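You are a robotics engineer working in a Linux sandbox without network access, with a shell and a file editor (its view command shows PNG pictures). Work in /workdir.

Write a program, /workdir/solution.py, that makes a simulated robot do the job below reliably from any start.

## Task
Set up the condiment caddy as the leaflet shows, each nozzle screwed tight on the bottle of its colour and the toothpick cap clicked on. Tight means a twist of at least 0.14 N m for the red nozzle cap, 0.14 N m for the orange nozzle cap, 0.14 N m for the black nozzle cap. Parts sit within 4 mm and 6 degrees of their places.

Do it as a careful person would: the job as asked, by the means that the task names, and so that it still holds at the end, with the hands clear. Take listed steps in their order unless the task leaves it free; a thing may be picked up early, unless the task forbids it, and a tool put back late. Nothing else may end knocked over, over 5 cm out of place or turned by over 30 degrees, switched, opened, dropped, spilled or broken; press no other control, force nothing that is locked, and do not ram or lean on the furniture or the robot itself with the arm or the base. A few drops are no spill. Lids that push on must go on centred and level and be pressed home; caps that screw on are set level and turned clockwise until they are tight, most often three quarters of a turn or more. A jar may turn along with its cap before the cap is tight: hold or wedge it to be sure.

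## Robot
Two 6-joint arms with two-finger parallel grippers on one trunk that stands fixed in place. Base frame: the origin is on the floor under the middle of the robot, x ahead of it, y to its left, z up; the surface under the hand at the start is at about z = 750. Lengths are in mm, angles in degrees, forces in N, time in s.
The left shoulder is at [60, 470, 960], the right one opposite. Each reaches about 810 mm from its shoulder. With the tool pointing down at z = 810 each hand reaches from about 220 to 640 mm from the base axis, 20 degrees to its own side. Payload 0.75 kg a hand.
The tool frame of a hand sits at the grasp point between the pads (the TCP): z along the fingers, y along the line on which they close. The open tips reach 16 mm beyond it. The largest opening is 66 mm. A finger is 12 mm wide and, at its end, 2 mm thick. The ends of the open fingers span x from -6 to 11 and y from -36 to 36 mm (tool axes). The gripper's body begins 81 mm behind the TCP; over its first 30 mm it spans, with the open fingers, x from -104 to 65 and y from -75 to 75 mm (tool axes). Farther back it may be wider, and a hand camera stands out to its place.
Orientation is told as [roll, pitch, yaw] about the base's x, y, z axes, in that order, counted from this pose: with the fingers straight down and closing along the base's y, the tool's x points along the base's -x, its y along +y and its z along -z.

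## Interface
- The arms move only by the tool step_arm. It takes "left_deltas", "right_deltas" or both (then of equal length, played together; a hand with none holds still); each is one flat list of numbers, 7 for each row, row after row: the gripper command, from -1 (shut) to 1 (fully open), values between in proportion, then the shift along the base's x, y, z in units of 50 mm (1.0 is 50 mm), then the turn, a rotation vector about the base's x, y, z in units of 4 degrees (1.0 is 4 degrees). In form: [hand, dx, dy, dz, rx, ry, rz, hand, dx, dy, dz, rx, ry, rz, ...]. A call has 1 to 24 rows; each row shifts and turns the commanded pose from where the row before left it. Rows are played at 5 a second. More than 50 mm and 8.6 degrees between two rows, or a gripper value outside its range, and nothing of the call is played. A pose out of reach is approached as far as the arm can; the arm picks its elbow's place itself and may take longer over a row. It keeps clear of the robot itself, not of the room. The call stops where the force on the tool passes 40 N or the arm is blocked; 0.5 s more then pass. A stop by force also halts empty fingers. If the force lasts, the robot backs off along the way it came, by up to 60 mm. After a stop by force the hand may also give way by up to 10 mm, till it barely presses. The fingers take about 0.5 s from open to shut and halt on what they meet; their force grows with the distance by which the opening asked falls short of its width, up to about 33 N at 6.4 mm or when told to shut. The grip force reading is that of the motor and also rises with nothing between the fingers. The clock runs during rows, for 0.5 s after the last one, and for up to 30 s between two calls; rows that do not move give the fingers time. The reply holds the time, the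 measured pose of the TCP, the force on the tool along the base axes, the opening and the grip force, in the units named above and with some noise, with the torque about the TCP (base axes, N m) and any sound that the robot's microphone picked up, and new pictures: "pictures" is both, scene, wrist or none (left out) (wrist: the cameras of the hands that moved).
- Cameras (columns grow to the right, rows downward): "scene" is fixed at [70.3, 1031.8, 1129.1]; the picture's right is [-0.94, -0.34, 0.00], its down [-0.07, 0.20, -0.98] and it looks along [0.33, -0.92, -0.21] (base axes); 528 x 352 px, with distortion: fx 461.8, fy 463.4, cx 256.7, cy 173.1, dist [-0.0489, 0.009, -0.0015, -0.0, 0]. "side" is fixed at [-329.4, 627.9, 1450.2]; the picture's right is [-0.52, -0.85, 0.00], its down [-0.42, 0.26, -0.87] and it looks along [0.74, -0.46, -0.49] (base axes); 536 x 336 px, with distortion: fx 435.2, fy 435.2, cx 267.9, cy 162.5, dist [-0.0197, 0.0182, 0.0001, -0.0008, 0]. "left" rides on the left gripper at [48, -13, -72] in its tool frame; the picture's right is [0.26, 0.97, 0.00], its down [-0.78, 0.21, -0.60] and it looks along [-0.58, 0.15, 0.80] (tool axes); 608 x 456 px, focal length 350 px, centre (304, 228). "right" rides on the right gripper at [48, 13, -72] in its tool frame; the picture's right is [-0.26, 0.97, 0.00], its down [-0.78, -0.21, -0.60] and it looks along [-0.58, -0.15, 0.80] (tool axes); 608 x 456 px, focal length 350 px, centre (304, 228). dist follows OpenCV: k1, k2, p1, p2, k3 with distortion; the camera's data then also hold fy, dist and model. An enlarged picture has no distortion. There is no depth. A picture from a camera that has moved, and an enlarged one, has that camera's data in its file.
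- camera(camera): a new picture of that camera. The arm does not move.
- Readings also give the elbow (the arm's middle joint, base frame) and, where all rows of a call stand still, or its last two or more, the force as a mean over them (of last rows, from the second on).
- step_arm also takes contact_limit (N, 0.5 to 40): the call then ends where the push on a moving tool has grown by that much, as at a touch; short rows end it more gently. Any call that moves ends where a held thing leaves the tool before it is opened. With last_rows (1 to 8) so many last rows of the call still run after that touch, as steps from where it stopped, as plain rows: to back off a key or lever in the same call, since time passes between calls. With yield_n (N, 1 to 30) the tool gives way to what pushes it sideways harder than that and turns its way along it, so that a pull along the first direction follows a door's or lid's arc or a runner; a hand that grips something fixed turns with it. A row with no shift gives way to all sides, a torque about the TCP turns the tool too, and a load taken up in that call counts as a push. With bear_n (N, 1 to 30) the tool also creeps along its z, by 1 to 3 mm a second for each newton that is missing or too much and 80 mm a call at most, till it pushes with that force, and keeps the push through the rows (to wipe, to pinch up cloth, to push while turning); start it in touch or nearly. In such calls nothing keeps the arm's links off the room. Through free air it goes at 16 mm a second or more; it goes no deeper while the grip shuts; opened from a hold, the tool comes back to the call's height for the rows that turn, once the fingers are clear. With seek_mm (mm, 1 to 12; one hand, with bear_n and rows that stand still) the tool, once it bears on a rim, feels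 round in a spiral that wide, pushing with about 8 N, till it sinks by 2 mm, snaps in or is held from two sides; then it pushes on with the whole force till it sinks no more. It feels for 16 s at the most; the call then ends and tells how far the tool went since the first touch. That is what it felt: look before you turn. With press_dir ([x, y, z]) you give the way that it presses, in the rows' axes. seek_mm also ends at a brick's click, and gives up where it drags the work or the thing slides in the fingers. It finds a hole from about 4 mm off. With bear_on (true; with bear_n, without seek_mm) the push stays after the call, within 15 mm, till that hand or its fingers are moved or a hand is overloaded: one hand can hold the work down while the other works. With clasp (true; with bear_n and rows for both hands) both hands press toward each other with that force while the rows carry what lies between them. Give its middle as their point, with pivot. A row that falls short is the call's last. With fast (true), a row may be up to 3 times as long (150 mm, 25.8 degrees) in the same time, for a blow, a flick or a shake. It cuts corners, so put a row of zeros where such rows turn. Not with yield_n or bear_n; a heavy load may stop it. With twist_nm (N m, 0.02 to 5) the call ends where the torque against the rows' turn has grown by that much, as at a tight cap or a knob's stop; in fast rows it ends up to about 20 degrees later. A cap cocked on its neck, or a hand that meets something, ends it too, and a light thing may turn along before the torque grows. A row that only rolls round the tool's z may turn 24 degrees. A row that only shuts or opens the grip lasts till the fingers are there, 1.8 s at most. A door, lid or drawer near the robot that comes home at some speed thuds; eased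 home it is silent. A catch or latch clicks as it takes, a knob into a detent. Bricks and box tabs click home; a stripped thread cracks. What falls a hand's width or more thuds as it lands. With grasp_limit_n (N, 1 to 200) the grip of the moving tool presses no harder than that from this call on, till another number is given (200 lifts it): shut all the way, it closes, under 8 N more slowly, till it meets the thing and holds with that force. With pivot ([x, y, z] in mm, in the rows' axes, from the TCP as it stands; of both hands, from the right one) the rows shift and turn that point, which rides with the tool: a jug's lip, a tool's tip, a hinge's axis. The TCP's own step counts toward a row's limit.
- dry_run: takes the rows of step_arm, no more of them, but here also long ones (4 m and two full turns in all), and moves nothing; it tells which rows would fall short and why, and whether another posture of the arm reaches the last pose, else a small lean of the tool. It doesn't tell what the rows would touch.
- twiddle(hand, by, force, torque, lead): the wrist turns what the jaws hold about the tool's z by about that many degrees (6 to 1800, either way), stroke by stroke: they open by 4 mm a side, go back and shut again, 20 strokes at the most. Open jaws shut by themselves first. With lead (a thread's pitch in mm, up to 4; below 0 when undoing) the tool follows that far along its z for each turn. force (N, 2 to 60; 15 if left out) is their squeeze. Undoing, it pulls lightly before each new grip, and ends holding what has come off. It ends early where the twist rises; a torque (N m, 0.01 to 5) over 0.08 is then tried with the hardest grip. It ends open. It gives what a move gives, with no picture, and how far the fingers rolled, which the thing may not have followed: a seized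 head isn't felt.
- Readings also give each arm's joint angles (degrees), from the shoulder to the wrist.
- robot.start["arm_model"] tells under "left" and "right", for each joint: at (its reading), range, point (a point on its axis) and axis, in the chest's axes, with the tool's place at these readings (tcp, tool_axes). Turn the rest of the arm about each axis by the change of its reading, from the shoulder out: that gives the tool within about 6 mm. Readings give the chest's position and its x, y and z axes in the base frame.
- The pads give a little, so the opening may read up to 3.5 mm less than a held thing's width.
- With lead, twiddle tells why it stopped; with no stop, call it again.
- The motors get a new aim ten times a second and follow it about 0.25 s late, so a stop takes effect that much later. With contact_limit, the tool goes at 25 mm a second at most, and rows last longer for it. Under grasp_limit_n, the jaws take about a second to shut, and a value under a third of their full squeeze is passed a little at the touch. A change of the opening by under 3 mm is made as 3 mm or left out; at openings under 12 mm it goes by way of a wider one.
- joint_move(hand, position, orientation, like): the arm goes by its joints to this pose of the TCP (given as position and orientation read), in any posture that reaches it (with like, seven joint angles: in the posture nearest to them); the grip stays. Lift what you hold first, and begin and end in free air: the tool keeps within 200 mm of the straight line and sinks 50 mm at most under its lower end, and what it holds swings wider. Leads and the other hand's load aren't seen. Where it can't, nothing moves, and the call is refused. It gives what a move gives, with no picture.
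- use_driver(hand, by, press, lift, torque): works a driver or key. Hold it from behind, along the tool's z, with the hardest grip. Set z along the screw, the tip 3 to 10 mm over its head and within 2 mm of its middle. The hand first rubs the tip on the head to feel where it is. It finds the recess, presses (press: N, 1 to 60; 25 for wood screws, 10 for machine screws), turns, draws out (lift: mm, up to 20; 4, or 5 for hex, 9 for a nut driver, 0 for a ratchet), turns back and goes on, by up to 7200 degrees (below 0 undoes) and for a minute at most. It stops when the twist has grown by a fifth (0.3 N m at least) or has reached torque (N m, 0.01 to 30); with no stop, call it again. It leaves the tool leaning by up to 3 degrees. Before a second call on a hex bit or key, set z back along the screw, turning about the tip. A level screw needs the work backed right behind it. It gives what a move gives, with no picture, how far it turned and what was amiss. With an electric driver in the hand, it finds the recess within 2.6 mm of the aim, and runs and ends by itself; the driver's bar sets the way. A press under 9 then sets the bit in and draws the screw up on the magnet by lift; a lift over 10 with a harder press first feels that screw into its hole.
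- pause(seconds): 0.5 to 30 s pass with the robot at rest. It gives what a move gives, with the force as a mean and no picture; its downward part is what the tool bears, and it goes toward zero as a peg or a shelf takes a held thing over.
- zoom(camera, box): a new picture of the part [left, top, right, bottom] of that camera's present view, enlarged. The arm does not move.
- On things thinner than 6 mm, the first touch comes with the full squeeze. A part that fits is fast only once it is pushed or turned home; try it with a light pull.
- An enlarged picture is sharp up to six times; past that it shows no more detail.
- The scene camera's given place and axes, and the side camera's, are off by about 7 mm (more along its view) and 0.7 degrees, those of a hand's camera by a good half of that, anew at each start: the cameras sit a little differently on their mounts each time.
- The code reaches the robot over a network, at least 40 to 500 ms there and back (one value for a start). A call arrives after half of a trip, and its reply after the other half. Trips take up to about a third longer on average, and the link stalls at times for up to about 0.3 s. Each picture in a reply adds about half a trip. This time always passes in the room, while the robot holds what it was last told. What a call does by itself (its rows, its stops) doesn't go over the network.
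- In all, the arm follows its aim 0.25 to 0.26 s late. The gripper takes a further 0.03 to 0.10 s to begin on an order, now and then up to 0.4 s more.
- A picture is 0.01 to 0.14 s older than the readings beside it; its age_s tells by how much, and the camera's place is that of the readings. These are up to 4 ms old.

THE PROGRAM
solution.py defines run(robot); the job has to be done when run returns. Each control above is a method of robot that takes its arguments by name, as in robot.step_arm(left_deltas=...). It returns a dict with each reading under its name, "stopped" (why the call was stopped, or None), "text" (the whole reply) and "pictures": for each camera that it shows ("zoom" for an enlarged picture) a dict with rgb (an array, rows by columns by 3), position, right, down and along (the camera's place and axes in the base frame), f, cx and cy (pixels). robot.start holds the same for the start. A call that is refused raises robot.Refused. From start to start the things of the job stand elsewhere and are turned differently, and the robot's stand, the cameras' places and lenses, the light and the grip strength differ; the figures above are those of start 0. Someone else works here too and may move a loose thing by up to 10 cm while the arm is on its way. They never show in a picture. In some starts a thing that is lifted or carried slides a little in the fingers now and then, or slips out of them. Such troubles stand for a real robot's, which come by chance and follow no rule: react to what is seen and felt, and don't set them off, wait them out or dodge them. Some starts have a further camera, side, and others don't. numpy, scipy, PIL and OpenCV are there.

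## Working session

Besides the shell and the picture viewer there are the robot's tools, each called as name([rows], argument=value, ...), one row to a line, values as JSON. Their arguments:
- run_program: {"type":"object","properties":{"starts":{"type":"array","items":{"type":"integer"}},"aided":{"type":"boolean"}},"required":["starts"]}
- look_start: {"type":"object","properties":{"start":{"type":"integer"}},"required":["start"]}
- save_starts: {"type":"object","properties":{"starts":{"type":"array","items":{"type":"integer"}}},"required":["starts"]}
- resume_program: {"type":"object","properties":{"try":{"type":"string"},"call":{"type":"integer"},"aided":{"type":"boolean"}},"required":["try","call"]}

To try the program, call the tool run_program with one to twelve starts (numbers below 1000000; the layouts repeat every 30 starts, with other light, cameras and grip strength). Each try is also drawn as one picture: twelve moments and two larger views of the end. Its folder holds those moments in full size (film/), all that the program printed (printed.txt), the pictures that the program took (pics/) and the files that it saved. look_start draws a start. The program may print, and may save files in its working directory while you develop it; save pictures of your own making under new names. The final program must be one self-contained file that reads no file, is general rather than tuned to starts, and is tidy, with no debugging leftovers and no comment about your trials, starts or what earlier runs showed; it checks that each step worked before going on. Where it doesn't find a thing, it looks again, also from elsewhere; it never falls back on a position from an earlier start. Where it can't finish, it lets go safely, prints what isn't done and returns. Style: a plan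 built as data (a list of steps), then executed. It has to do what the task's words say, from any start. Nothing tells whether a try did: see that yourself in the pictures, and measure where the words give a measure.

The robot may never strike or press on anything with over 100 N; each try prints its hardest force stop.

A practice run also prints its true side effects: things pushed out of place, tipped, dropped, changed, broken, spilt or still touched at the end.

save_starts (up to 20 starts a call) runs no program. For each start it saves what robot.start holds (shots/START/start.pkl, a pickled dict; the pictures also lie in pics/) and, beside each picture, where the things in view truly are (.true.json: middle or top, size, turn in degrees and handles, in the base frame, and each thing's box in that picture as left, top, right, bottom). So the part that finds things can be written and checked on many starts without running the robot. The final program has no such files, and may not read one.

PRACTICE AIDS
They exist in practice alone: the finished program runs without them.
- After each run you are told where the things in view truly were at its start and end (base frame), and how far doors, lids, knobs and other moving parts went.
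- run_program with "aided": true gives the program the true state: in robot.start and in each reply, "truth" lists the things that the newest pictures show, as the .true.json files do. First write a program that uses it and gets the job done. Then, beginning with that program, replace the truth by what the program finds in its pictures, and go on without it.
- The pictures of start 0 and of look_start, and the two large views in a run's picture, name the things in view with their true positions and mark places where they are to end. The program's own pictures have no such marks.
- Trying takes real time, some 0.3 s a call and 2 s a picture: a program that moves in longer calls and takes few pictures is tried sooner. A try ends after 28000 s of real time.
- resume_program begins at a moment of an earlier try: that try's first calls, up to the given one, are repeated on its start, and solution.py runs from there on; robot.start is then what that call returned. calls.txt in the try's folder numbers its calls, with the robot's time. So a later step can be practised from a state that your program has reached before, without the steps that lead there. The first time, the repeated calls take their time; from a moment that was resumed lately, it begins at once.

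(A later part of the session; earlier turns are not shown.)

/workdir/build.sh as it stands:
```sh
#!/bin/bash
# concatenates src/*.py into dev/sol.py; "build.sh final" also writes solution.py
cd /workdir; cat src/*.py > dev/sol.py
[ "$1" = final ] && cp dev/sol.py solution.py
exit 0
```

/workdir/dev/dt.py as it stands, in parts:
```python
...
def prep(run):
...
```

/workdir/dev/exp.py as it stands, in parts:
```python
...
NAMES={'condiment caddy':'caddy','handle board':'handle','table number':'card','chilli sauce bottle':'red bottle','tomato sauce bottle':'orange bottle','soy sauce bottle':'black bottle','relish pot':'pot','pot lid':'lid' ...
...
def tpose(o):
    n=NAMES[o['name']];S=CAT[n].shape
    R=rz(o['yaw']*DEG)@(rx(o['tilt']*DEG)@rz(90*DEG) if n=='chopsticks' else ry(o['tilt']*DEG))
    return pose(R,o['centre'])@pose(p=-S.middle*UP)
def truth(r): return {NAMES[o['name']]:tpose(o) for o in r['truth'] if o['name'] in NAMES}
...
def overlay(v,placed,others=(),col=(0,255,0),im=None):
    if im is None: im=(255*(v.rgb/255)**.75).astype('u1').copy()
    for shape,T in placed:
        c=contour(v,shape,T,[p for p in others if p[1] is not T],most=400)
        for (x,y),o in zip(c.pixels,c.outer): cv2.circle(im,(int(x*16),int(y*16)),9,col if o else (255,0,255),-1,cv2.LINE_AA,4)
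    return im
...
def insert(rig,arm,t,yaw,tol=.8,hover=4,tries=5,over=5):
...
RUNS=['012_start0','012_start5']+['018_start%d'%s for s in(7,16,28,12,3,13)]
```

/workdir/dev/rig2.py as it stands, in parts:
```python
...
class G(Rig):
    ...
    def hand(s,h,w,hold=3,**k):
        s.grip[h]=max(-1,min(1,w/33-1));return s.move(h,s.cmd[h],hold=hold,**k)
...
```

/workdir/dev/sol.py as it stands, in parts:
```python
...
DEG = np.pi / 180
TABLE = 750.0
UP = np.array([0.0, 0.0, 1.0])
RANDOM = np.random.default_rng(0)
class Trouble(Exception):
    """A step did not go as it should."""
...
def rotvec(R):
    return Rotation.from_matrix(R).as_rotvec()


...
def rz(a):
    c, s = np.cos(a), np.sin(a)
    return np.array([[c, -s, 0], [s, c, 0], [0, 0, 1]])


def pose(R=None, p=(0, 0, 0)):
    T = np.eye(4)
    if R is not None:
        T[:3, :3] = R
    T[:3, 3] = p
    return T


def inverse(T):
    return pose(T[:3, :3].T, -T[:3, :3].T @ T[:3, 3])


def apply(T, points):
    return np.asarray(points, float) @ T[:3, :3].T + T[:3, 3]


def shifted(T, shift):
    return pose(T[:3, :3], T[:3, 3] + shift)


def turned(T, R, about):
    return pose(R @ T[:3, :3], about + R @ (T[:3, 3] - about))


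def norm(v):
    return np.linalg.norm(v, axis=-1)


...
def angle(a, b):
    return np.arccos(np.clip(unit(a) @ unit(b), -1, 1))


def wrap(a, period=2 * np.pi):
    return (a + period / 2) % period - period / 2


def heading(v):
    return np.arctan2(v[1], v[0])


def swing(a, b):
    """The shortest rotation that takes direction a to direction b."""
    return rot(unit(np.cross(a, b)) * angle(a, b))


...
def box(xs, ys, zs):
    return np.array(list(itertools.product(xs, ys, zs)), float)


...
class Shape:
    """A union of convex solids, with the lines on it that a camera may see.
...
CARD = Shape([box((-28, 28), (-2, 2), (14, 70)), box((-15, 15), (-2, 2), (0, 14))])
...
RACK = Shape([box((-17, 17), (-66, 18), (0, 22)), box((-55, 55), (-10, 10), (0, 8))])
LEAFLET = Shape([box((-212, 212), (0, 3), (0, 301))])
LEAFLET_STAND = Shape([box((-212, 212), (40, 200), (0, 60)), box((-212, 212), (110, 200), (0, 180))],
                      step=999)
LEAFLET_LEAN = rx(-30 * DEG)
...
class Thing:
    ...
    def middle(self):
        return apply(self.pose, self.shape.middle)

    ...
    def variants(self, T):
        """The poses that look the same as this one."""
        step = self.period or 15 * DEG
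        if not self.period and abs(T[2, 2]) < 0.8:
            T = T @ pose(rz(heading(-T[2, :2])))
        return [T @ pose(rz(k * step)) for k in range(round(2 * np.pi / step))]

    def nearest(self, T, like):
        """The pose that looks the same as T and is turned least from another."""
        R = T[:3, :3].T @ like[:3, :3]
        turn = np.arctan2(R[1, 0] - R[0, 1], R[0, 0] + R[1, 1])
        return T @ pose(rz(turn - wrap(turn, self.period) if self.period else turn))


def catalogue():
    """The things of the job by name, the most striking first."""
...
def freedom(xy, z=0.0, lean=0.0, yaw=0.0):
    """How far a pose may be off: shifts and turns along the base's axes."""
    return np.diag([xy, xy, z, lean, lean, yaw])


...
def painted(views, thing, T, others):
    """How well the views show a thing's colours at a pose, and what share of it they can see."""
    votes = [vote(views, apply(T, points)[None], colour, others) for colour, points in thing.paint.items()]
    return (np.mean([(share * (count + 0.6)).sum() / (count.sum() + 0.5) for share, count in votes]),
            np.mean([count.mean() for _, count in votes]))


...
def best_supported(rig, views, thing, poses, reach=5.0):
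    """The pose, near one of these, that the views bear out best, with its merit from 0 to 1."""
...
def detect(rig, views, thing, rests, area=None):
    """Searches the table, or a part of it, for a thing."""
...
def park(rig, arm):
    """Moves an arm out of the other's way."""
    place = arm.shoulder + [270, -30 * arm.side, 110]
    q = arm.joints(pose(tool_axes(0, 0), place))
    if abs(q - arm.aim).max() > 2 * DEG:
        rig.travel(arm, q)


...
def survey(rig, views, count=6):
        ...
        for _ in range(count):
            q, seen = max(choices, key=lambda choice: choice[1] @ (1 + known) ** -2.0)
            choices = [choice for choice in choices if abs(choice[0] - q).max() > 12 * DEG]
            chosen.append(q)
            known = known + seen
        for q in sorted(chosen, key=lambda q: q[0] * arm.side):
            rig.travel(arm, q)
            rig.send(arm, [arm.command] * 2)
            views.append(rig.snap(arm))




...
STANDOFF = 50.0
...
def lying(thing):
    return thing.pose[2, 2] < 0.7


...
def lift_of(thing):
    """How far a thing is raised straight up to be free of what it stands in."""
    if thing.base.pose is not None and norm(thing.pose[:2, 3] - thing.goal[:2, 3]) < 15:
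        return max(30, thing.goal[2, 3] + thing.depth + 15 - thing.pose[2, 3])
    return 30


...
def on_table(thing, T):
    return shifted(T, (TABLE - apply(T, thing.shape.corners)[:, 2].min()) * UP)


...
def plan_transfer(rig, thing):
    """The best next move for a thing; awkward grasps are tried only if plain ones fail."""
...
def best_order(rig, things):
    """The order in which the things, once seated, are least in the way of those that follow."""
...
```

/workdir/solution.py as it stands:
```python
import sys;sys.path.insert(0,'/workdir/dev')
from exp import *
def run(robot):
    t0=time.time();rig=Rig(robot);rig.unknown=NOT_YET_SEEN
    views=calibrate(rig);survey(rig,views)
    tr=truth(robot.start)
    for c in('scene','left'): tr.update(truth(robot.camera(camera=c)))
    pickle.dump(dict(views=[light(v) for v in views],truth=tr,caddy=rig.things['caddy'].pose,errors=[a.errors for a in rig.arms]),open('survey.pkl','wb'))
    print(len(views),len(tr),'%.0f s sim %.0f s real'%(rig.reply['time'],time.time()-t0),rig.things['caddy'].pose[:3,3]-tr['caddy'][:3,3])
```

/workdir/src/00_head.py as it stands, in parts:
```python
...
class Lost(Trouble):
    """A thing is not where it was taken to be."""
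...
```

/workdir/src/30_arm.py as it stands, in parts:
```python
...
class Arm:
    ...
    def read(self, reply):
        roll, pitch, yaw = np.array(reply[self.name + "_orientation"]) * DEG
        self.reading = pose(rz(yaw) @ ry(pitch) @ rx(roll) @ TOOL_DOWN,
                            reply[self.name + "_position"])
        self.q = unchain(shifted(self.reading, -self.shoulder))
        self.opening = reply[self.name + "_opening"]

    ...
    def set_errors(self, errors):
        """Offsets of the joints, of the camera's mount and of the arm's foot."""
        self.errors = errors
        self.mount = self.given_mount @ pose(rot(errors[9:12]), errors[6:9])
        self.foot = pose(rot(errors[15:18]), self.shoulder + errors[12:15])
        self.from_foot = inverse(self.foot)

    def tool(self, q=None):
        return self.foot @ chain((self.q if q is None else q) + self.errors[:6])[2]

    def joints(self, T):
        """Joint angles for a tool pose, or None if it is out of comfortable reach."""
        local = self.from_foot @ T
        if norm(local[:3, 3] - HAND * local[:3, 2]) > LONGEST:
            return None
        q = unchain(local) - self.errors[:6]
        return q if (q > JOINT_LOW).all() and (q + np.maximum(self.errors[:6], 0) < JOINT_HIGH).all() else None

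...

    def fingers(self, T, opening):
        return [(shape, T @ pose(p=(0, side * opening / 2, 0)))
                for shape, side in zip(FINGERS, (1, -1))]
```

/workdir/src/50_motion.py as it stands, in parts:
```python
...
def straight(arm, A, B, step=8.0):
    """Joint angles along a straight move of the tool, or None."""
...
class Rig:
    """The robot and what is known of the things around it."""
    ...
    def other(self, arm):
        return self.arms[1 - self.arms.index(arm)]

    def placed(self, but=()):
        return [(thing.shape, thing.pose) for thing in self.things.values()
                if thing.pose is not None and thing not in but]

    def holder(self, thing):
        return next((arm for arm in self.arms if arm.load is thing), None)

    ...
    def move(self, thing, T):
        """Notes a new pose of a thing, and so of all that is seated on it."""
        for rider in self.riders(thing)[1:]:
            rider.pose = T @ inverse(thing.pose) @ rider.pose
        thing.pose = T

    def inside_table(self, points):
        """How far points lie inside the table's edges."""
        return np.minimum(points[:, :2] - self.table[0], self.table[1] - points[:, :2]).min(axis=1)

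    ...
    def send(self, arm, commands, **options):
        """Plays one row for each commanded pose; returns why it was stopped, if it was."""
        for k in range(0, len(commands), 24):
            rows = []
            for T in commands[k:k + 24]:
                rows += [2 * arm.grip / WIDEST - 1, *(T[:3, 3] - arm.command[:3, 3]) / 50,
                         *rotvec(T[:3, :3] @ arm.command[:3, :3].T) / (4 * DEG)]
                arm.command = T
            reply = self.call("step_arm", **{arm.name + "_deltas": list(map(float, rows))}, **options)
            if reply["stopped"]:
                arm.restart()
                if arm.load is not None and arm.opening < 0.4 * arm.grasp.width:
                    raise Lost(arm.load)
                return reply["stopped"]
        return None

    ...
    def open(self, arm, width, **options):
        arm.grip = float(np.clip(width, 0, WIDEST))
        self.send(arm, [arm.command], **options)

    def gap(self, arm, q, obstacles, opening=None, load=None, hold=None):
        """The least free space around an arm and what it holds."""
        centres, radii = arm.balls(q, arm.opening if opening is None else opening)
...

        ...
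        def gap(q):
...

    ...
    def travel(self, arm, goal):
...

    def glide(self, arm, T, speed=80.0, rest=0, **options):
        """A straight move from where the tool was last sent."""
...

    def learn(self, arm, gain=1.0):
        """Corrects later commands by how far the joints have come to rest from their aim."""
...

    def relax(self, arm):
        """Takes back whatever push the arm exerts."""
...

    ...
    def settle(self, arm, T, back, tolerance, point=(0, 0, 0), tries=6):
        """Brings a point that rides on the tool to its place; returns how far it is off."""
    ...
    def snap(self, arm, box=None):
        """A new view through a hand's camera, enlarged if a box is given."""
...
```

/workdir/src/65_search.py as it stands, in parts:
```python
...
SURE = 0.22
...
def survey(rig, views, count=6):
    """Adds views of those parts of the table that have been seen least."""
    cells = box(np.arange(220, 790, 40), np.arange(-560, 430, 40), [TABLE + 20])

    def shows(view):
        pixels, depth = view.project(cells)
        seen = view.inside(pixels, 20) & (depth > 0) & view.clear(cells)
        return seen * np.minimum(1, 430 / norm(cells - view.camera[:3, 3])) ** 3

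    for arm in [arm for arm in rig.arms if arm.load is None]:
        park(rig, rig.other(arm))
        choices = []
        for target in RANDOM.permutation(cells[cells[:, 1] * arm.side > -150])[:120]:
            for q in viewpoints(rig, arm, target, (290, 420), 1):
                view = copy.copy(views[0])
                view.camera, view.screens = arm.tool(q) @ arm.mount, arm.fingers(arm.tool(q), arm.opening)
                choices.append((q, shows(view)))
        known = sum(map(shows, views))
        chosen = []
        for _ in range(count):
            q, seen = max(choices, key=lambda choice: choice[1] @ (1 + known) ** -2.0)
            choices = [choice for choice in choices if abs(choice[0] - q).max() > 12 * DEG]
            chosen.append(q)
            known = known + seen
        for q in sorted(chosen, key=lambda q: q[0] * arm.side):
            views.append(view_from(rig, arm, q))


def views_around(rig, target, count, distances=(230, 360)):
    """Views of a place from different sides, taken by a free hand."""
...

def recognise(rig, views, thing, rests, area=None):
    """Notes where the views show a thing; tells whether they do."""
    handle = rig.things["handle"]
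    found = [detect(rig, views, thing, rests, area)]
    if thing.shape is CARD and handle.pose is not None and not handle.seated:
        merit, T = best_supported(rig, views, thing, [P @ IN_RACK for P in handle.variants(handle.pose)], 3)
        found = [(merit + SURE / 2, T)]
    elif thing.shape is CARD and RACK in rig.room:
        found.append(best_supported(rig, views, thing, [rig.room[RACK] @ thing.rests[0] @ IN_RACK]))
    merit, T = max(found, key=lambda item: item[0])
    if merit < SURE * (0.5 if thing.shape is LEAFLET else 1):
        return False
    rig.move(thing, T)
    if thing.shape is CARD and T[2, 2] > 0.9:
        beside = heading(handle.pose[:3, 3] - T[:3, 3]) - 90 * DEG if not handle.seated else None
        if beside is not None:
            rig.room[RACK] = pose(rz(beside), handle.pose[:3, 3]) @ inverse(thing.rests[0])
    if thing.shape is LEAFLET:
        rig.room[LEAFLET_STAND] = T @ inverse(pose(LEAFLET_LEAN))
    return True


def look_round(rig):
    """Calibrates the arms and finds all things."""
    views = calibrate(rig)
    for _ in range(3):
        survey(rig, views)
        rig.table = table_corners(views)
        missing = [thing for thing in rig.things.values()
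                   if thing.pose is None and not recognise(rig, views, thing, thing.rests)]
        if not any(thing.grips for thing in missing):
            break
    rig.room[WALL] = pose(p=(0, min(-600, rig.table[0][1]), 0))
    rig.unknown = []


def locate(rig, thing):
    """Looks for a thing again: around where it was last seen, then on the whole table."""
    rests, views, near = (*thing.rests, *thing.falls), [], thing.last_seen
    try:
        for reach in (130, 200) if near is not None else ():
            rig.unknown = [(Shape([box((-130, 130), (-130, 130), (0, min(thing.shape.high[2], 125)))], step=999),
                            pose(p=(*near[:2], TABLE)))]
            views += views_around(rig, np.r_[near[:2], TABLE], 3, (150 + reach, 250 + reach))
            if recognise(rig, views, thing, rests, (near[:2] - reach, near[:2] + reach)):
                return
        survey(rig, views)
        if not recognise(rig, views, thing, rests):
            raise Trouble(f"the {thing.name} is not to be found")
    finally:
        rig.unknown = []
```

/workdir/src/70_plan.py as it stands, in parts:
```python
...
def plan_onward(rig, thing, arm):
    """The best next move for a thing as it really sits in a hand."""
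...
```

```bash
cd /workdir && python3 - <<'E'
p='src/65_search.py';s=open(p).read()
i=s.index('def recognise');j=s.index('def look_round')
s=s[:i]+'''def recognise(rig, views, thing, rests, area=None):
    """Notes where the views show a thing; tells whether they do."""
    handle = rig.things["handle"]
    if thing.shape is CARD and RACK not in rig.room and handle.pose is not None:
        merit, T = best_supported(rig, views, thing, [P @ IN_RACK for P in handle.variants(handle.pose)], 3)
        if merit > SURE / 3:
            rig.room[RACK] = T @ inverse(thing.rests[0] @ IN_RACK)
            thing.pose = T
        return thing.pose is not None
    merit, T = detect(rig, views, thing, rests, area)
    if thing.last_seen is not None and thing.grips:
        merit, T = max((merit, T), best_supported(rig, views, thing, [thing.last_seen, thing.goal]),
                       key=lambda item: item[0])
    if merit < SURE * (0.5 if thing.shape is LEAFLET else 1):
        return False
    rig.move(thing, T)
    if thing.shape is LEAFLET:
        rig.room[LEAFLET_STAND] = T @ inverse(pose(LEAFLET_LEAN))
    return True


'''+s[j:]
i=s.index('def locate')
s=s[:i]+'''def locate(rig, thing):
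    """Looks for a thing again: around where it was last seen, then on the whole table."""
    rests, views = (*thing.rests, *thing.falls), []
    try:
        for reach in (130, 200) if thing.last_seen is not None else ():
            near = np.r_[apply(thing.last_seen, thing.shape.middle)[:2], TABLE]
            wary = box((-130, 130), (-130, 130), (0, min(thing.shape.high[2], 125)))
            rig.unknown = [(Shape([wary], step=999), pose(p=near))]
            views += views_around(rig, near, 3, (150 + reach, 250 + reach))
            reach += thing.shape.radius / 2
            if views and recognise(rig, views, thing, rests, (near[:2] - reach, near[:2] + reach)):
                return
        survey(rig, views)
        if not recognise(rig, views, thing, rests):
            raise Trouble(f"the {thing.name} is not to be found")
    finally:
        rig.unknown = []


'''
s=s.replace('''        choices = []
        for target''','''        views.append(rig.snap(arm))
        choices = []
        for target''').replace("copy.copy(views[0])","copy.copy(views[-1])")
open(p,'w').write(s)
p='src/50_motion.py';s=open(p).read()
s=s.replace('''            rider.pose = T @ inverse(thing.pose) @ rider.pose
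''','''            rider.pose = T @ inverse(thing.last_seen if thing.pose is None else thing.pose) @ rider.pose
''')
s=s.replace('''                if arm.load is not None and arm.opening < 0.4 * arm.grasp.width:
''','''                if arm.load is not None and not arm.holds(arm.grasp.width):
''')
s=s.replace('''    def inside_table(self''','''    def forget(self, thing):
        if thing.pose is not None:
            thing.last_seen, thing.pose, thing.seated = thing.pose, None, False

    def inside_table(self''')
open(p,'w').write(s)
p='src/30_arm.py';s=open(p).read()
s=s.replace('''    def fingers(self, T''','''    def holds(self, width):
        """Whether the fingers stand as they do on a thing of this width."""
        return max(width - 5.5, 0.25) < self.opening < width + 4

    def fingers(self, T''')
open(p,'w').write(s)

open('src/80_skills.py','w').write('''# ---------------------------------------------------------------- close looks

def sight(rig, view, thing, spread):
    """A thing's pose as a close view shows it; None if too little of it is in view."""
    others = rig.placed([thing])
    for widening in (1, 3):
        found = fit([view], thing.shape, thing.pose, spread * widening, others)
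        if found.amount < 20 and widening == 1:
            return None
        share, count = painted([view], thing, found.pose, others)
        if found.support > 0.27 + 0.03 * widening and (share > 0.1 or count < 0.5 or found.support > 0.5):
            return found.pose
    raise Lost(thing)


def sight_standing(rig, view, thing):
    """Looks at a thing that stands or lies; returns its pose as this hand sees it."""
    lean = (2.0 if thing.topple is None and not lying(thing) else 0.6) * DEG
    yaw = np.clip(2.5 / thing.shape.radius, 1 * DEG, 5 * DEG) * bool(thing.period or lying(thing))
    T = sight(rig, view, thing, freedom(3, 2, lean, yaw))
    if T is None:
        return thing.pose
    turn = rotvec(T[:3, :3] @ thing.pose[:3, :3].T)[2]
    shift = (apply(T, thing.shape.middle) - thing.middle) * (1 - UP)
    rig.move(thing, shifted(turned(thing.pose, rz(turn), thing.middle), shift))
    return T


def sight_load(rig, view, arm):
    """Measures how a thing sits in the fingers."""
    thing, T = arm.load, arm.tool()
    turns = T[:3, :3] * np.array([1, 3.5, 1]) * DEG
    swings = np.cross(turns.T, thing.middle - apply(thing.pose, arm.grasp.point)).T
    seen = sight(rig, view, thing, np.block([[T[:3, :3] * [2, 0.7, 2], swings], [np.zeros((3, 3)), turns]]))
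    if seen is not None:
        thing.pose, arm.hold = seen, inverse(T) @ seen


def distance(thing, A, B):
    """How far any part of a thing is from one pose to another."""
    return norm(apply(A, thing.shape.corners) - apply(thing.nearest(B, A), thing.shape.corners)).max()


# ---------------------------------------------------------------- taking and leaving

def stand_off(rig, arm, T, distances=(90, 70, STANDOFF, 35, 20)):
    """The farthest clear pose straight behind a tool pose."""
    obstacles = rig.obstacles()
    for length in distances:
        back = shifted(T, -length * T[:3, 2])
        path = straight(arm, T, back, 20)
        if path and min(rig.gap(arm, q, obstacles, arm.grip) for q in path[len(path) // 2:]) > (
                8 if length > STANDOFF else -5):
            return back
    raise Trouble(f"the {arm.name} hand has no room")


def close_in(rig, arm, thing, P, tool, sighting):
    """Brings open fingers onto a thing, looking at it on the way; None if it has moved.

    P is the thing's pose, in the one of its like turns to which the tool's pose refers.
    """
    expected = thing.pose
    relative = inverse(expected) @ P @ tool
    rig.travel(arm, arm.joints(stand_off(rig, arm, P @ tool)))
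    for length in (22, 0):
        rig.send(arm, [arm.command])
        rig.learn(arm)
        T = sighting(rig, rig.snap(arm), thing) @ relative
        if distance(thing, thing.pose, expected) > 9:
            return None
        if rig.glide(arm, shifted(T, -length * T[:3, 2]), 70 if length else 35, 1):
            raise Trouble(f"the {arm.name} hand met something near the {thing.name}")
    if norm(arm.tool()[:3, 3] - T[:3, 3]) > 2:
        rig.settle(arm, T, -10 * T[:3, 2], 1.6, tries=3)
    return T


def shut_on(rig, arm, thing, grasp, T):
    """Grips a thing with the tool near T, and notes how it sits in the fingers."""
    miss = apply(inverse(T), arm.tool()[:3, 3])
    rig.open(arm, 0, grasp_limit_n=200)
    if not arm.holds(grasp.width):
        raise Lost(thing)
    arm.load, arm.grasp, arm.hold = thing, grasp, shifted(inverse(grasp.tool), -miss * [1, 0, 1])
    thing.pose, thing.seated = arm.tool() @ arm.hold, False


def take(rig, thing, stance):
    """Picks a thing up."""
    arm, rise = stance.arm, lift_of(thing)
    park(rig, rig.other(arm))
    arm.grip = stance.opening
    T = close_in(rig, arm, thing, stance.pose, stance.grasp.tool, sight_standing)
    if T is not None:
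        shut_on(rig, arm, thing, stance.grasp, T)
        rig.glide(arm, shifted(T, rise * UP), 60, 1)
        sight_load(rig, rig.snap(arm), arm)


def let_go(rig, arm, opening):
    """Opens the fingers without a jolt and draws them back."""
    rig.relax(arm)
    arm.load = None
    rig.open(arm, max(opening, arm.opening + 6))
    rig.glide(arm, stand_off(rig, arm, arm.tool(arm.aim), (STANDOFF, 35, 20, 10)), 60, 1)


def hover(rig, arm, T, rise):
    """Carries the load to above a tool pose."""
    park(rig, rig.other(arm))
    for height in (rise + 25, rise):
        q = arm.joints(shifted(T, height * UP))
        if q is not None:
            rig.travel(arm, q)
            return
    raise Trouble(f"the {arm.name} arm cannot reach")


def put(rig, thing, stance):
    """Sets a thing down on the table."""
    arm = stance.arm
    hover(rig, arm, stance.tool, 25)
    rig.glide(arm, shifted(stance.tool, 14 * UP), 60, 2)
    rig.learn(arm)
    sight_load(rig, rig.snap(arm), arm)
    P = stance.tool @ arm.hold
    if stance.pose[2, 2] > 0.999:
        P = turned(P, swing(P[:3, 2], UP), P[:3, 3])
    rig.glide(arm, shifted(on_table(thing, P), -3.5 * UP) @ inverse(arm.hold), 25, 2)
    P = thing.pose
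    if not lying(thing):
        P = turned(P, swing(P[:3, 2], UP), min(apply(P, thing.shape.corners), key=lambda point: point[2]))
    let_go(rig, arm, stance.opening)
    thing.pose = on_table(thing, P)
    sight_standing(rig, rig.snap(arm), thing)


def hand_over(rig, thing, stance):
    """Passes a thing to the other hand."""
    taker, giver = stance.arm, rig.other(stance.arm)
    park(rig, taker)
    q = giver.joints(stance.pose @ inverse(giver.hold))
    rig.travel(giver, q)
    rig.send(giver, [giver.command] * 2)
    sight_load(rig, rig.snap(giver), giver)

    def sighting(rig, view, thing):
        seen = sight(rig, view, thing, freedom(3, 3, 1.2 * DEG, 1.2 * DEG))
        return thing.pose if seen is None else seen

    taker.grip = stance.opening
    T = close_in(rig, taker, thing, thing.pose, stance.grasp.tool, sighting)
    shut_on(rig, taker, thing, stance.grasp, T)
    let_go(rig, giver, giver.grasp.width + 22)
    park(rig, giver)
    sight_load(rig, rig.snap(taker), taker)


# ---------------------------------------------------------------- seating

def misfit(thing, base, T):
    """How far a pose is from the seat: sideways, upward, and as an angle."""
    local = inverse(base @ thing.seat) @ T
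    return norm(local[:2, 3]), local[2, 3], norm(rotvec(thing.nearest(local, np.eye(4))[:3, :3]))


def line_up(rig, arm, like):
    """Looks at the load and at its base; returns the tool pose that seats it."""
    thing, view = arm.load, rig.snap(arm)
    sight_load(rig, view, arm)
    seat = sight_standing(rig, view, thing.base) @ thing.seat
    return thing.nearest(seat, like) @ inverse(arm.hold)


def seat(rig, thing, stance):
    """Lowers a thing into its seat, trying again where it meets the rim, and leaves it there."""
    arm, depth = stance.arm, thing.depth
    hover(rig, arm, stance.tool, depth + 25)
    rig.glide(arm, shifted(stance.tool, (depth + 16) * UP), 60, 2)
    rig.learn(arm)
    for attempt in range(10):
        T = line_up(rig, arm, stance.pose)
        if norm(T[:3, 3] - stance.tool[:3, 3]) > 20:
            return
        trial = shifted(T, RANDOM.normal(0, 0.25 * min(attempt, 4), 3) * (1 - UP))
        rig.settle(arm, shifted(trial, (depth + 4) * UP), 10 * UP, 0.7 * thing.slack, arm.hold[:3, 3])
        rig.glide(arm, shifted(trial, (depth - 10) * UP), 25, 1)
        if (arm.tool() @ arm.hold - T @ arm.hold)[2, 3] < depth - 3.5:
            break
        rig.glide(arm, shifted(trial, (depth + 12) * UP), 40, 2)
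    else:
        raise Trouble(f"the {thing.name} does not go in")
    rig.glide(arm, shifted(T, -5 * UP), 35, 1)
    let_go(rig, arm, stance.opening)
    thing.pose = thing.nearest(thing.goal, thing.pose)
    check_seat(rig, rig.snap(arm), thing)


def check_seat(rig, view, thing):
    """Notes whether a view shows a thing in its seat."""
    base = sight_standing(rig, view, thing.base)
    T = sight(rig, view, thing, freedom(1.5, 2.5, 2 * DEG, 2 * DEG * bool(thing.period)))
    if T is None:
        T = base @ inverse(thing.base.pose) @ thing.pose
    aside, above, turn = misfit(thing, base, T)
    rig.move(thing, thing.base.pose @ inverse(base) @ T)
    thing.seated = aside < 3.5 and above < 3.5 and turn < 6 * DEG


''')
open('src/90_job.py','w').write('''# ---------------------------------------------------------------- the job

def withdraw(rig, arm):
    """Opens an empty hand and takes it up and away."""
    arm.load = None
    if arm.grip < arm.opening + 3:
        rig.open(arm, arm.opening + 14)
    for way in (-STANDOFF * arm.tool()[:3, 2], 60 * UP):
        T = shifted(arm.tool(arm.aim), way)
        if T[2, 3] < TABLE + 260 and straight(arm, arm.tool(arm.aim), T):
            rig.glide(arm, T)


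def recover(rig, trouble):
    """Gets ready to go on after something went wrong."""
    rig.leeway = 0.0
    for arm in rig.arms:
        if arm.load is None or arm.load is getattr(trouble, "thing", None):
            withdraw(rig, arm)
    if isinstance(trouble, Lost):
        rig.forget(trouble.thing)


def bring(rig, thing):
    """Makes the next move toward having a thing in its seat."""
    arm = rig.holder(thing)
    if thing.base.pose is None:
        locate(rig, thing.base)
    elif thing.pose is None:
        locate(rig, thing)
    elif arm is None:
        take(rig, thing, plan_transfer(rig, thing)[2])
    else:
        kind, stance = plan_onward(rig, thing, arm)
        {"seat": seat, "table": put, "hands": hand_over}[kind](rig, thing, stance)


def place(rig, thing):
    for _ in range(14):
        try:
            bring(rig, thing)
        except Trouble as trouble:
            print(trouble)
            recover(rig, trouble)
        if thing.seated:
            return True
    return False
''')
open('dev/wrap.py','w').write('''"""development wrapper: logs calls, truth against belief, checkpoints"""
import sol,exp,pickle,time,functools,traceback,sys
from exp import *
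LOG=open('log.txt','w');S=type('S',(),{})();S.n=0;S.t=0;S.truth={};S.shots=[];S.rig=None;S.depth=0;S.view=None;S.k=0
def log(*a): print('%4d %5.0f'%(S.n,S.t),' '*S.depth,*a,file=LOG,flush=True)
class Spy:
    def __init__(s,robot): s.r=robot;s.start=robot.start;s.Refused=robot.Refused;S.truth.update({NAMES.get(o['name'],o['name']):o for o in robot.start.get('truth',[])})
    def __getattr__(s,name):
        f=getattr(s.r,name)
        def g(**k):
            r=f(**k);S.n+=1;S.t=r.get('time',S.t)
            S.fresh={NAMES.get(o['name'],o['name']):o for o in r.get('truth',[])};S.truth.update(S.fresh)
            extra=[l for l in r['text'].split('\\n') if l and not l.startswith(('left','right','time','chest','truth','picture','new pic'))]
            if name!='camera' and (r.get('stopped') or extra): log('!!',r.get('stopped'),extra)
            return r
        return g
def tp(n): return tpose(S.truth[n]) if n in S.truth else None
def rel(t):
    A,B=tp(t.base.name),tp(t.name)
    if A is None or B is None: return ''
    L=inverse(A@t.seat)@B;return 'true off seat %s tilt %.1f yaw %.1f'%(L[:3,3].round(1),S.truth[t.name]['tilt'],wrap(heading(L[:3,0]),t.period or 2*np.pi)/DEG)
def hook(name,after=None,before=None,owner=sol):
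    f=getattr(owner,name)
    def g(*a,**k):
        if before: before(*a,**k)
        t0=time.process_time();S.depth+=1
        try: r=f(*a,**k)
        except Trouble as e: S.depth-=1;log(name,'raised',e);raise
        S.depth-=1
        if after: after(r,time.process_time()-t0,*a,**k)
        return r
    setattr(owner,name,g)
def st(s): return '%s tilt %.0f z%.0f x%.0f op %.0f at %s'%(s.arm.name[0].upper(),s.grasp.tilt/DEG,s.grasp.point[2],s.grasp.point[0],s.opening,s.pose[:3,3].round())
def state(rig,arm):
    r=rig.reply;return 'miss %s F %s M %s op %.1f'%((arm.tool()[:3,3]-arm.tool(arm.aim)[:3,3]).round(1),r[arm.name+'_wrist_force'],r[arm.name+'_wrist_torque'],arm.opening)
def save_view():
    if S.view is not None:
        v,items,lab=S.view
        if items: cv2.imwrite('v%03d.jpg'%lab,overlay(v,items)[:,:,::-1],[1,88])
        S.view=None
def install(deep=True):
    hook('plan_transfer',lambda r,dt,rig,t:log('PLAN',t.name,'%.1f'%r[0],st(r[2]),r[1],st(r[3]),'%.0fs'%dt))
    hook('plan_onward',lambda r,dt,rig,t,a:log('ONWARD',t.name,r[0],st(r[1]),'%.1f'%r[1].cost,'%.0fs'%dt))
    hook('recognise',lambda r,dt,rig,v,t,*a:log('recognise',t.name,r,r and t.middle.round(),'true',S.truth.get(t.name,{}).get('centre')) if not r or t.last_seen is not None else None)
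    hook('locate',before=lambda rig,t:log('LOCATE',t.name))
    hook('recover',before=lambda rig,e:log('RECOVER',e))
    hook('check_seat',lambda r,dt,rig,v,t:log('CHECK',t.name,t.seated,np.round(np.array(misfit(t,t.base.pose,t.pose))/[1,1,DEG],1),rel(t)))
    hook('shut_on',lambda r,dt,rig,a,t,g,T:log('shut',t.name,state(rig,a)))
    hook('settle',lambda r,dt,rig,a,*x,**k:log('settled',r.round(1)),owner=sol.Rig)
    hook('let_go',before=lambda rig,a,o:log('let go',state(rig,a)))
    if deep: hook('glide',lambda r,dt,rig,a,T,speed=80,*x,**k:log('glide',speed,state(rig,a)) if speed<=35 else None,owner=sol.Rig)
    def snapped(v,dt,rig,arm,*a): save_view();S.k+=1;S.view=(v,[],S.k)
    hook('snap',snapped,owner=sol.Rig)
    ofit=sol.fit;osight=sol.sight
    def sight(rig,view,t,spread):
        last=[]
        def fit(*a,**k): last.append(ofit(*a,**k));return last[-1]
        sol.fit=fit;old=t.pose
        try: return osight(rig,view,t,spread)
        finally:
            sol.fit=ofit;f=last[-1];S.view[1].append((t.shape,f.pose));tr=S.fresh.get(t.name)
            log('v%03d'%S.k,t.name,' '.join('%.2f/%d'%(x.support,x.amount) for x in last),'d',(apply(f.pose,t.shape.middle)-apply(old,t.shape.middle)).round(1),(rotvec(f.pose[:3,:3]@old[:3,:3].T)/DEG).round(1),'err',tr and (apply(f.pose,t.shape.middle*UP)-apply(getattr(rig,'fix',np.eye(4)),tr['centre'])).round(1))
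    sol.sight=sight
def checkpoint(rig,tag):
    keep=rig.robot,rig.reply;rig.robot=None;rig.reply={k:v for k,v in rig.reply.items() if k!='pictures'}
    shapes={id(v):k for k,v in vars(sol).items() if isinstance(v,sol.Shape)}
    class P(pickle.Pickler):
        def persistent_id(s,o): return shapes.get(id(o)) if isinstance(o,sol.Shape) else None
    P(open('ck_%d.pkl'%S.n,'wb')).dump((rig,S.truth));rig.robot,rig.reply=keep;log('CHECKPOINT',tag)
def restore(robot,run,n):
    class U(pickle.Unpickler):
        def persistent_load(s,k): return getattr(sol,k)
    rig,tr=U(open('/workdir/runs/%s/ck_%d.pkl'%(run,n),'rb')).load();S.truth=tr;rig.robot=Spy(robot);S.n=n
    new=catalogue()
    for k,t in rig.things.items():
        for f in vars(new[k]):
            if f not in('pose','seated','last_seen','base','tight') or not hasattr(t,f): setattr(t,f,getattr(new[k],f))
    return rig
def quick(robot,run):
    """reuses a stored calibration and survey"""
    from dt import prep
    rig0,views,tr=prep(run);d=pickle.load(open(f'/workdir/runs/{run}/survey.pkl','rb'))
    rig=sol.Rig(Spy(robot));rig.fix=d['caddy']@inverse(d['truth']['caddy']);rig.table=rig0.table;rig.unknown=[]
    for a,e,v in zip(rig.arms,d['errors'],(views[8],views[0])): a.set_errors(e);a.gain=v.gain
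    for n,T in tr.items():
        if n!='card': rig.things[n].pose=T
    for n in('card','leaflet'): sol.recognise(rig,views,rig.things[n],rig.things[n].rests)
    return rig
def which(robot):
    p=np.array(robot.start['left_position']+robot.start['right_position'])
    return min(RUNS,key=lambda r:norm(p-np.array((lambda s:s['left_position']+s['right_position'])(pickle.load(open('/workdir/shots/%s/start.pkl'%r.split('start')[1],'rb'))))))
def guarded(f):
    def g(robot):
        t0=time.time()
        try: f(robot)
        except Exception: log(traceback.format_exc());print(traceback.format_exc()[-600:])
        save_view();print('%d calls %.0f s sim %.0f s real %.0f s cpu'%(S.n,S.t,time.time()-t0,time.process_time()))
    return g
''')
open('solution.py','w').write('''import sys;sys.path.insert(0,'/workdir/dev')
from wrap import *
@guarded
def run(robot):
    rig=quick(robot,which(robot));install()
    for group in(['pot','cup','tissue box'],['lid'],['red bottle','orange bottle','black bottle','jar']):
        for t in sol.best_order(rig,[rig.things[n] for n in group]):
            print(t.name,sol.place(rig,t));checkpoint(rig,t.name)
''')
E
./build.sh; cd dev; python3 -c "
from wrap import *
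import types,os
r=types.SimpleNamespace(start=pickle.load(open('/workdir/shots/5/start.pkl','rb')),Refused=Exception)
rig=quick(r,which(r));install();print(sol.plan_transfer(rig,rig.things['pot'])[:2]);checkpoint(rig,'x');os.remove('ck_0.pkl')"; cat log.txt
```

```text
(np.float64(2.1235418329458415), 'seat')
   0     0  PLAN pot 2.1 R tilt 30 z42 x0 op 66 at [ 324. -237.  750.] seat R tilt 30 z42 x0 op 66 at [450.  49. 758.] 0s
   0     0  CHECKPOINT x
```

run_program(starts=[5,0,12,3], aided=true)

```text
start 5: the program ran to its end; ended at 469 s after 323 calls; force stops 0; side effects: none; picture: runs/019_start5/film.png
truly, at the start (base frame, mm): condiment caddy middle [409.0, -42.0, 767.0], turned -90.0 degrees; handle board middle [606.0, 247.0, 813.0], turned -101.0 degrees; table number middle [557.0, 256.0, 793.0], turned -101.0 degrees; chilli sauce bottle middle [284.0, 409.0, 810.0], turned -161.0 degrees; tomato sauce bottle middle [282.0, 253.0, 810.0], turned -144.0 degrees; soy sauce bottle middle [414.0, 351.0, 810.0], turned -151.0 degrees; relish pot middle [326.0, -236.0, 776.0], turned -75.0 degrees; pot lid middle [461.0, -241.0, 763.0], turned 25.0 degrees; chopstick cup middle [566.0, -188.0, 795.0], turned -22.0 degrees; chopstick bundle middle [271.0, -16.0, 763.0], turned 172.0 degrees; toothpick jar middle [430.0, -370.0, 781.0], turned 12.0 degrees; tissue box middle [341.0, -383.0, 781.0], turned -40.0 degrees; red nozzle cap middle [367.0, 176.0, 762.0], turned -5.0 degrees; orange nozzle cap middle [244.0, 127.0, 762.0], turned -136.0 degrees; black nozzle cap middle [467.0, 162.0, 762.0], turned -167.0 degrees; toothpick jar cap middle [263.0, -336.0, 757.0], turned 98.0 degrees
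truly, at the end (base frame, mm): condiment caddy middle [409.0, -42.0, 767.0], turned -90.0 degrees; handle board middle [606.0, 247.0, 813.0], turned -101.0 degrees; table number middle [557.0, 256.0, 793.0], turned -101.0 degrees; chilli sauce bottle middle [366.0, 56.0, 818.0], turned 90.0 degrees; tomato sauce bottle middle [363.0, -10.0, 818.0], turned 180.0 degrees; soy sauce bottle middle [364.0, -74.0, 818.0], turned 179.0 degrees; relish pot middle [453.0, 50.0, 784.0], turned 91.0 degrees; pot lid middle [454.0, 50.0, 817.0], turned 100.0 degrees; chopstick cup middle [452.0, -25.0, 803.0], turned -16.0 degrees; chopstick bundle middle [271.0, -16.0, 763.0], turned 172.0 degrees; toothpick jar middle [365.0, -142.0, 789.0], turned 44.0 degrees; tissue box middle [454.0, -119.0, 789.0], turned 90.0 degrees; red nozzle cap middle [367.0, 176.0, 762.0], turned -5.0 degrees; orange nozzle cap middle [244.0, 127.0, 762.0], turned -136.0 degrees; black nozzle cap middle [467.0, 162.0, 762.0], turned -167.0 degrees; toothpick jar cap middle [263.0, -336.0, 757.0], turned 98.0 degrees
pot True
cup True
tissue box True
the lid is not where it should be
the lid is not where it should be
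lid True
jar True
black bottle True
orange bottle True
red bottle True
323 calls 469 s sim 559 s real 30 s cpu

start 0: the program ran to its end; ended at 372 s after 258 calls; force stops 0; side effects: none; picture: runs/019_start0/film.png
truly, at the start (base frame, mm): condiment caddy middle [494.0, -158.0, 767.0], turned -91.0 degrees; handle board middle [678.0, 144.0, 813.0], turned -74.0 degrees; table number middle [629.0, 131.0, 793.0], turned -74.0 degrees; chilli sauce bottle middle [446.0, 116.0, 810.0], turned 122.0 degrees; tomato sauce bottle middle [521.0, 311.0, 810.0], turned 25.0 degrees; soy sauce bottle middle [368.0, 102.0, 810.0], turned -12.0 degrees; relish pot middle [287.0, -357.0, 776.0], turned -63.0 degrees; pot lid middle [327.0, -227.0, 763.0], turned 86.0 degrees; chopstick cup middle [507.0, -337.0, 795.0], turned 16.0 degrees; chopstick bundle middle [312.0, -74.0, 763.0], turned -173.0 degrees; toothpick jar middle [440.0, -491.0, 781.0], turned 49.0 degrees; tissue box middle [396.0, -423.0, 781.0], turned 19.0 degrees; red nozzle cap middle [346.0, 182.0, 762.0], turned 97.0 degrees; orange nozzle cap middle [369.0, 243.0, 762.0], turned 152.0 degrees; black nozzle cap middle [670.0, -49.0, 762.0], turned -26.0 degrees; toothpick jar cap middle [507.0, -522.0, 757.0], turned -179.0 degrees
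truly, at the end (base frame, mm): condiment caddy middle [494.0, -158.0, 767.0], turned -91.0 degrees; handle board middle [678.0, 144.0, 813.0], turned -74.0 degrees; table number middle [629.0, 131.0, 793.0], turned -74.0 degrees; chilli sauce bottle middle [452.0, -57.0, 818.0], turned 179.0 degrees; tomato sauce bottle middle [452.0, -125.0, 818.0], turned -1.0 degrees; soy sauce bottle middle [450.0, -189.0, 818.0], turned -90.0 degrees; relish pot middle [541.0, -66.0, 784.0], turned 29.0 degrees; pot lid middle [541.0, -66.0, 817.0], turned 148.0 degrees; chopstick cup middle [540.0, -143.0, 803.0], turned 29.0 degrees; chopstick bundle middle [312.0, -74.0, 763.0], turned -173.0 degrees; toothpick jar middle [449.0, -255.0, 789.0], turned 74.0 degrees; tissue box middle [537.0, -237.0, 789.0], turned 89.0 degrees; red nozzle cap middle [343.0, 181.0, 762.0], turned 123.0 degrees; orange nozzle cap middle [369.0, 243.0, 762.0], turned 152.0 degrees; black nozzle cap middle [670.0, -49.0, 762.0], turned -26.0 degrees; toothpick jar cap middle [507.0, -522.0, 757.0], turned -179.0 degrees
pot True
cup True
tissue box True
lid True
jar True
black bottle True
orange bottle True
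red bottle True
258 calls 372 s sim 480 s real 21 s cpu

start 12: the program ran to its end; ended at 427 s after 293 calls; force stops 0; side effects: cd tomato is still touched; picture: runs/019_start12/film.png
truly, at the start (base frame, mm): condiment caddy middle [497.0, -47.0, 767.0], turned 1.0 degrees; handle board middle [640.0, 284.0, 813.0], turned -88.0 degrees; table number middle [590.0, 283.0, 793.0], turned -88.0 degrees; chilli sauce bottle middle [311.0, 119.0, 810.0], turned -47.0 degrees; tomato sauce bottle middle [411.0, 382.0, 810.0], turned 132.0 degrees; soy sauce bottle middle [623.0, 97.0, 810.0], turned 135.0 degrees; relish pot middle [463.0, -402.0, 776.0], turned 170.0 degrees; pot lid middle [431.0, -183.0, 763.0], turned -15.0 degrees; chopstick cup middle [553.0, -296.0, 795.0], turned -39.0 degrees; chopstick bundle middle [309.0, -30.0, 763.0], turned -172.0 degrees; toothpick jar middle [426.0, -299.0, 781.0], turned 70.0 degrees; tissue box middle [355.0, -401.0, 781.0], turned 9.0 degrees; red nozzle cap middle [290.0, 208.0, 762.0], turned 95.0 degrees; orange nozzle cap middle [469.0, 289.0, 762.0], turned -62.0 degrees; black nozzle cap middle [425.0, 92.0, 762.0], turned 144.0 degrees; toothpick jar cap middle [299.0, -181.0, 757.0], turned 28.0 degrees
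truly, at the end (base frame, mm): condiment caddy middle [497.0, -47.0, 767.0], turned 1.0 degrees; handle board middle [640.0, 284.0, 813.0], turned -88.0 degrees; table number middle [590.0, 283.0, 793.0], turned -88.0 degrees; chilli sauce bottle middle [398.0, -92.0, 818.0], turned -88.0 degrees; tomato sauce bottle middle [276.0, 125.0, 834.0], turned 135.0 degrees; soy sauce bottle middle [531.0, -90.0, 818.0], turned 2.0 degrees; relish pot middle [405.0, -4.0, 784.0], turned -133.0 degrees; pot lid middle [405.0, -4.0, 817.0], turned 1.0 degrees; chopstick cup middle [482.0, -4.0, 803.0], turned -15.0 degrees; chopstick bundle middle [309.0, -30.0, 763.0], turned -172.0 degrees; toothpick jar middle [597.0, -89.0, 789.0], turned 151.0 degrees; tissue box middle [576.0, -1.0, 789.0], turned -179.0 degrees; red nozzle cap middle [290.0, 208.0, 762.0], turned 95.0 degrees; orange nozzle cap middle [471.0, 291.0, 762.0], turned -36.0 degrees; black nozzle cap middle [425.0, 92.0, 762.0], turned 144.0 degrees; toothpick jar cap middle [299.0, -181.0, 757.0], turned 28.0 degrees
the right arm cannot reach
tissue box True
pot True
cup True
lid True
red bottle True
jar True
black bottle True
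the right arm finds no clear way
the right arm finds no clear way
the right arm finds no clear way
the right arm finds no clear way
the right arm finds no clear way
the right arm finds no clear way
the right arm finds no clear way
the right arm finds no clear way
the right arm finds no clear way
the right arm finds no clear way
the right arm finds no clear way
orange bottle False
293 calls 427 s sim 540 s real 46 s cpu

start 3: the program ran to its end; ended at 349 s after 247 calls; force stops 0; side effects: none; picture: runs/019_start3/film.png
truly, at the start (base frame, mm): condiment caddy middle [525.0, -104.0, 767.0], turned 98.0 degrees; handle board middle [677.0, 192.0, 813.0], turned -122.0 degrees; table number middle [635.0, 219.0, 793.0], turned -122.0 degrees; chilli sauce bottle middle [441.0, 143.0, 810.0], turned 65.0 degrees; tomato sauce bottle middle [321.0, 210.0, 810.0], turned -90.0 degrees; soy sauce bottle middle [509.0, 351.0, 810.0], turned 92.0 degrees; relish pot middle [588.0, -314.0, 776.0], turned 32.0 degrees; pot lid middle [364.0, -348.0, 763.0], turned -167.0 degrees; chopstick cup middle [463.0, -298.0, 795.0], turned 133.0 degrees; chopstick bundle middle [368.0, -153.0, 763.0], turned 178.0 degrees; toothpick jar middle [296.0, -231.0, 781.0], turned -31.0 degrees; tissue box middle [451.0, -456.0, 781.0], turned -150.0 degrees; red nozzle cap middle [396.0, 209.0, 762.0], turned -55.0 degrees; orange nozzle cap middle [387.0, -12.0, 762.0], turned 9.0 degrees; black nozzle cap middle [526.0, 140.0, 762.0], turned 139.0 degrees; toothpick jar cap middle [482.0, -372.0, 757.0], turned 152.0 degrees
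truly, at the end (base frame, mm): condiment caddy middle [526.0, -104.0, 767.0], turned 98.0 degrees; handle board middle [677.0, 192.0, 813.0], turned -122.0 degrees; table number middle [635.0, 219.0, 793.0], turned -122.0 degrees; chilli sauce bottle middle [584.0, -197.0, 818.0], turned 97.0 degrees; tomato sauce bottle middle [575.0, -130.0, 818.0], turned -82.0 degrees; soy sauce bottle middle [566.0, -65.0, 818.0], turned 8.0 degrees; relish pot middle [496.0, -201.0, 784.0], turned 38.0 degrees; pot lid middle [497.0, -201.0, 817.0], turned -157.0 degrees; chopstick cup middle [485.0, -127.0, 803.0], turned 158.0 degrees; chopstick bundle middle [368.0, -153.0, 763.0], turned 178.0 degrees; toothpick jar middle [556.0, 1.0, 789.0], turned 53.0 degrees; tissue box middle [472.0, -33.0, 789.0], turned 98.0 degrees; red nozzle cap middle [393.0, 208.0, 762.0], turned -81.0 degrees; orange nozzle cap middle [387.0, -12.0, 762.0], turned 9.0 degrees; black nozzle cap middle [526.0, 140.0, 762.0], turned 139.0 degrees; toothpick jar cap middle [482.0, -372.0, 757.0], turned 152.0 degrees
pot True
tissue box True
cup True
lid True
jar True
black bottle True
orange bottle True
red bottle True
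247 calls 349 s sim 465 s real 28 s cpu
```

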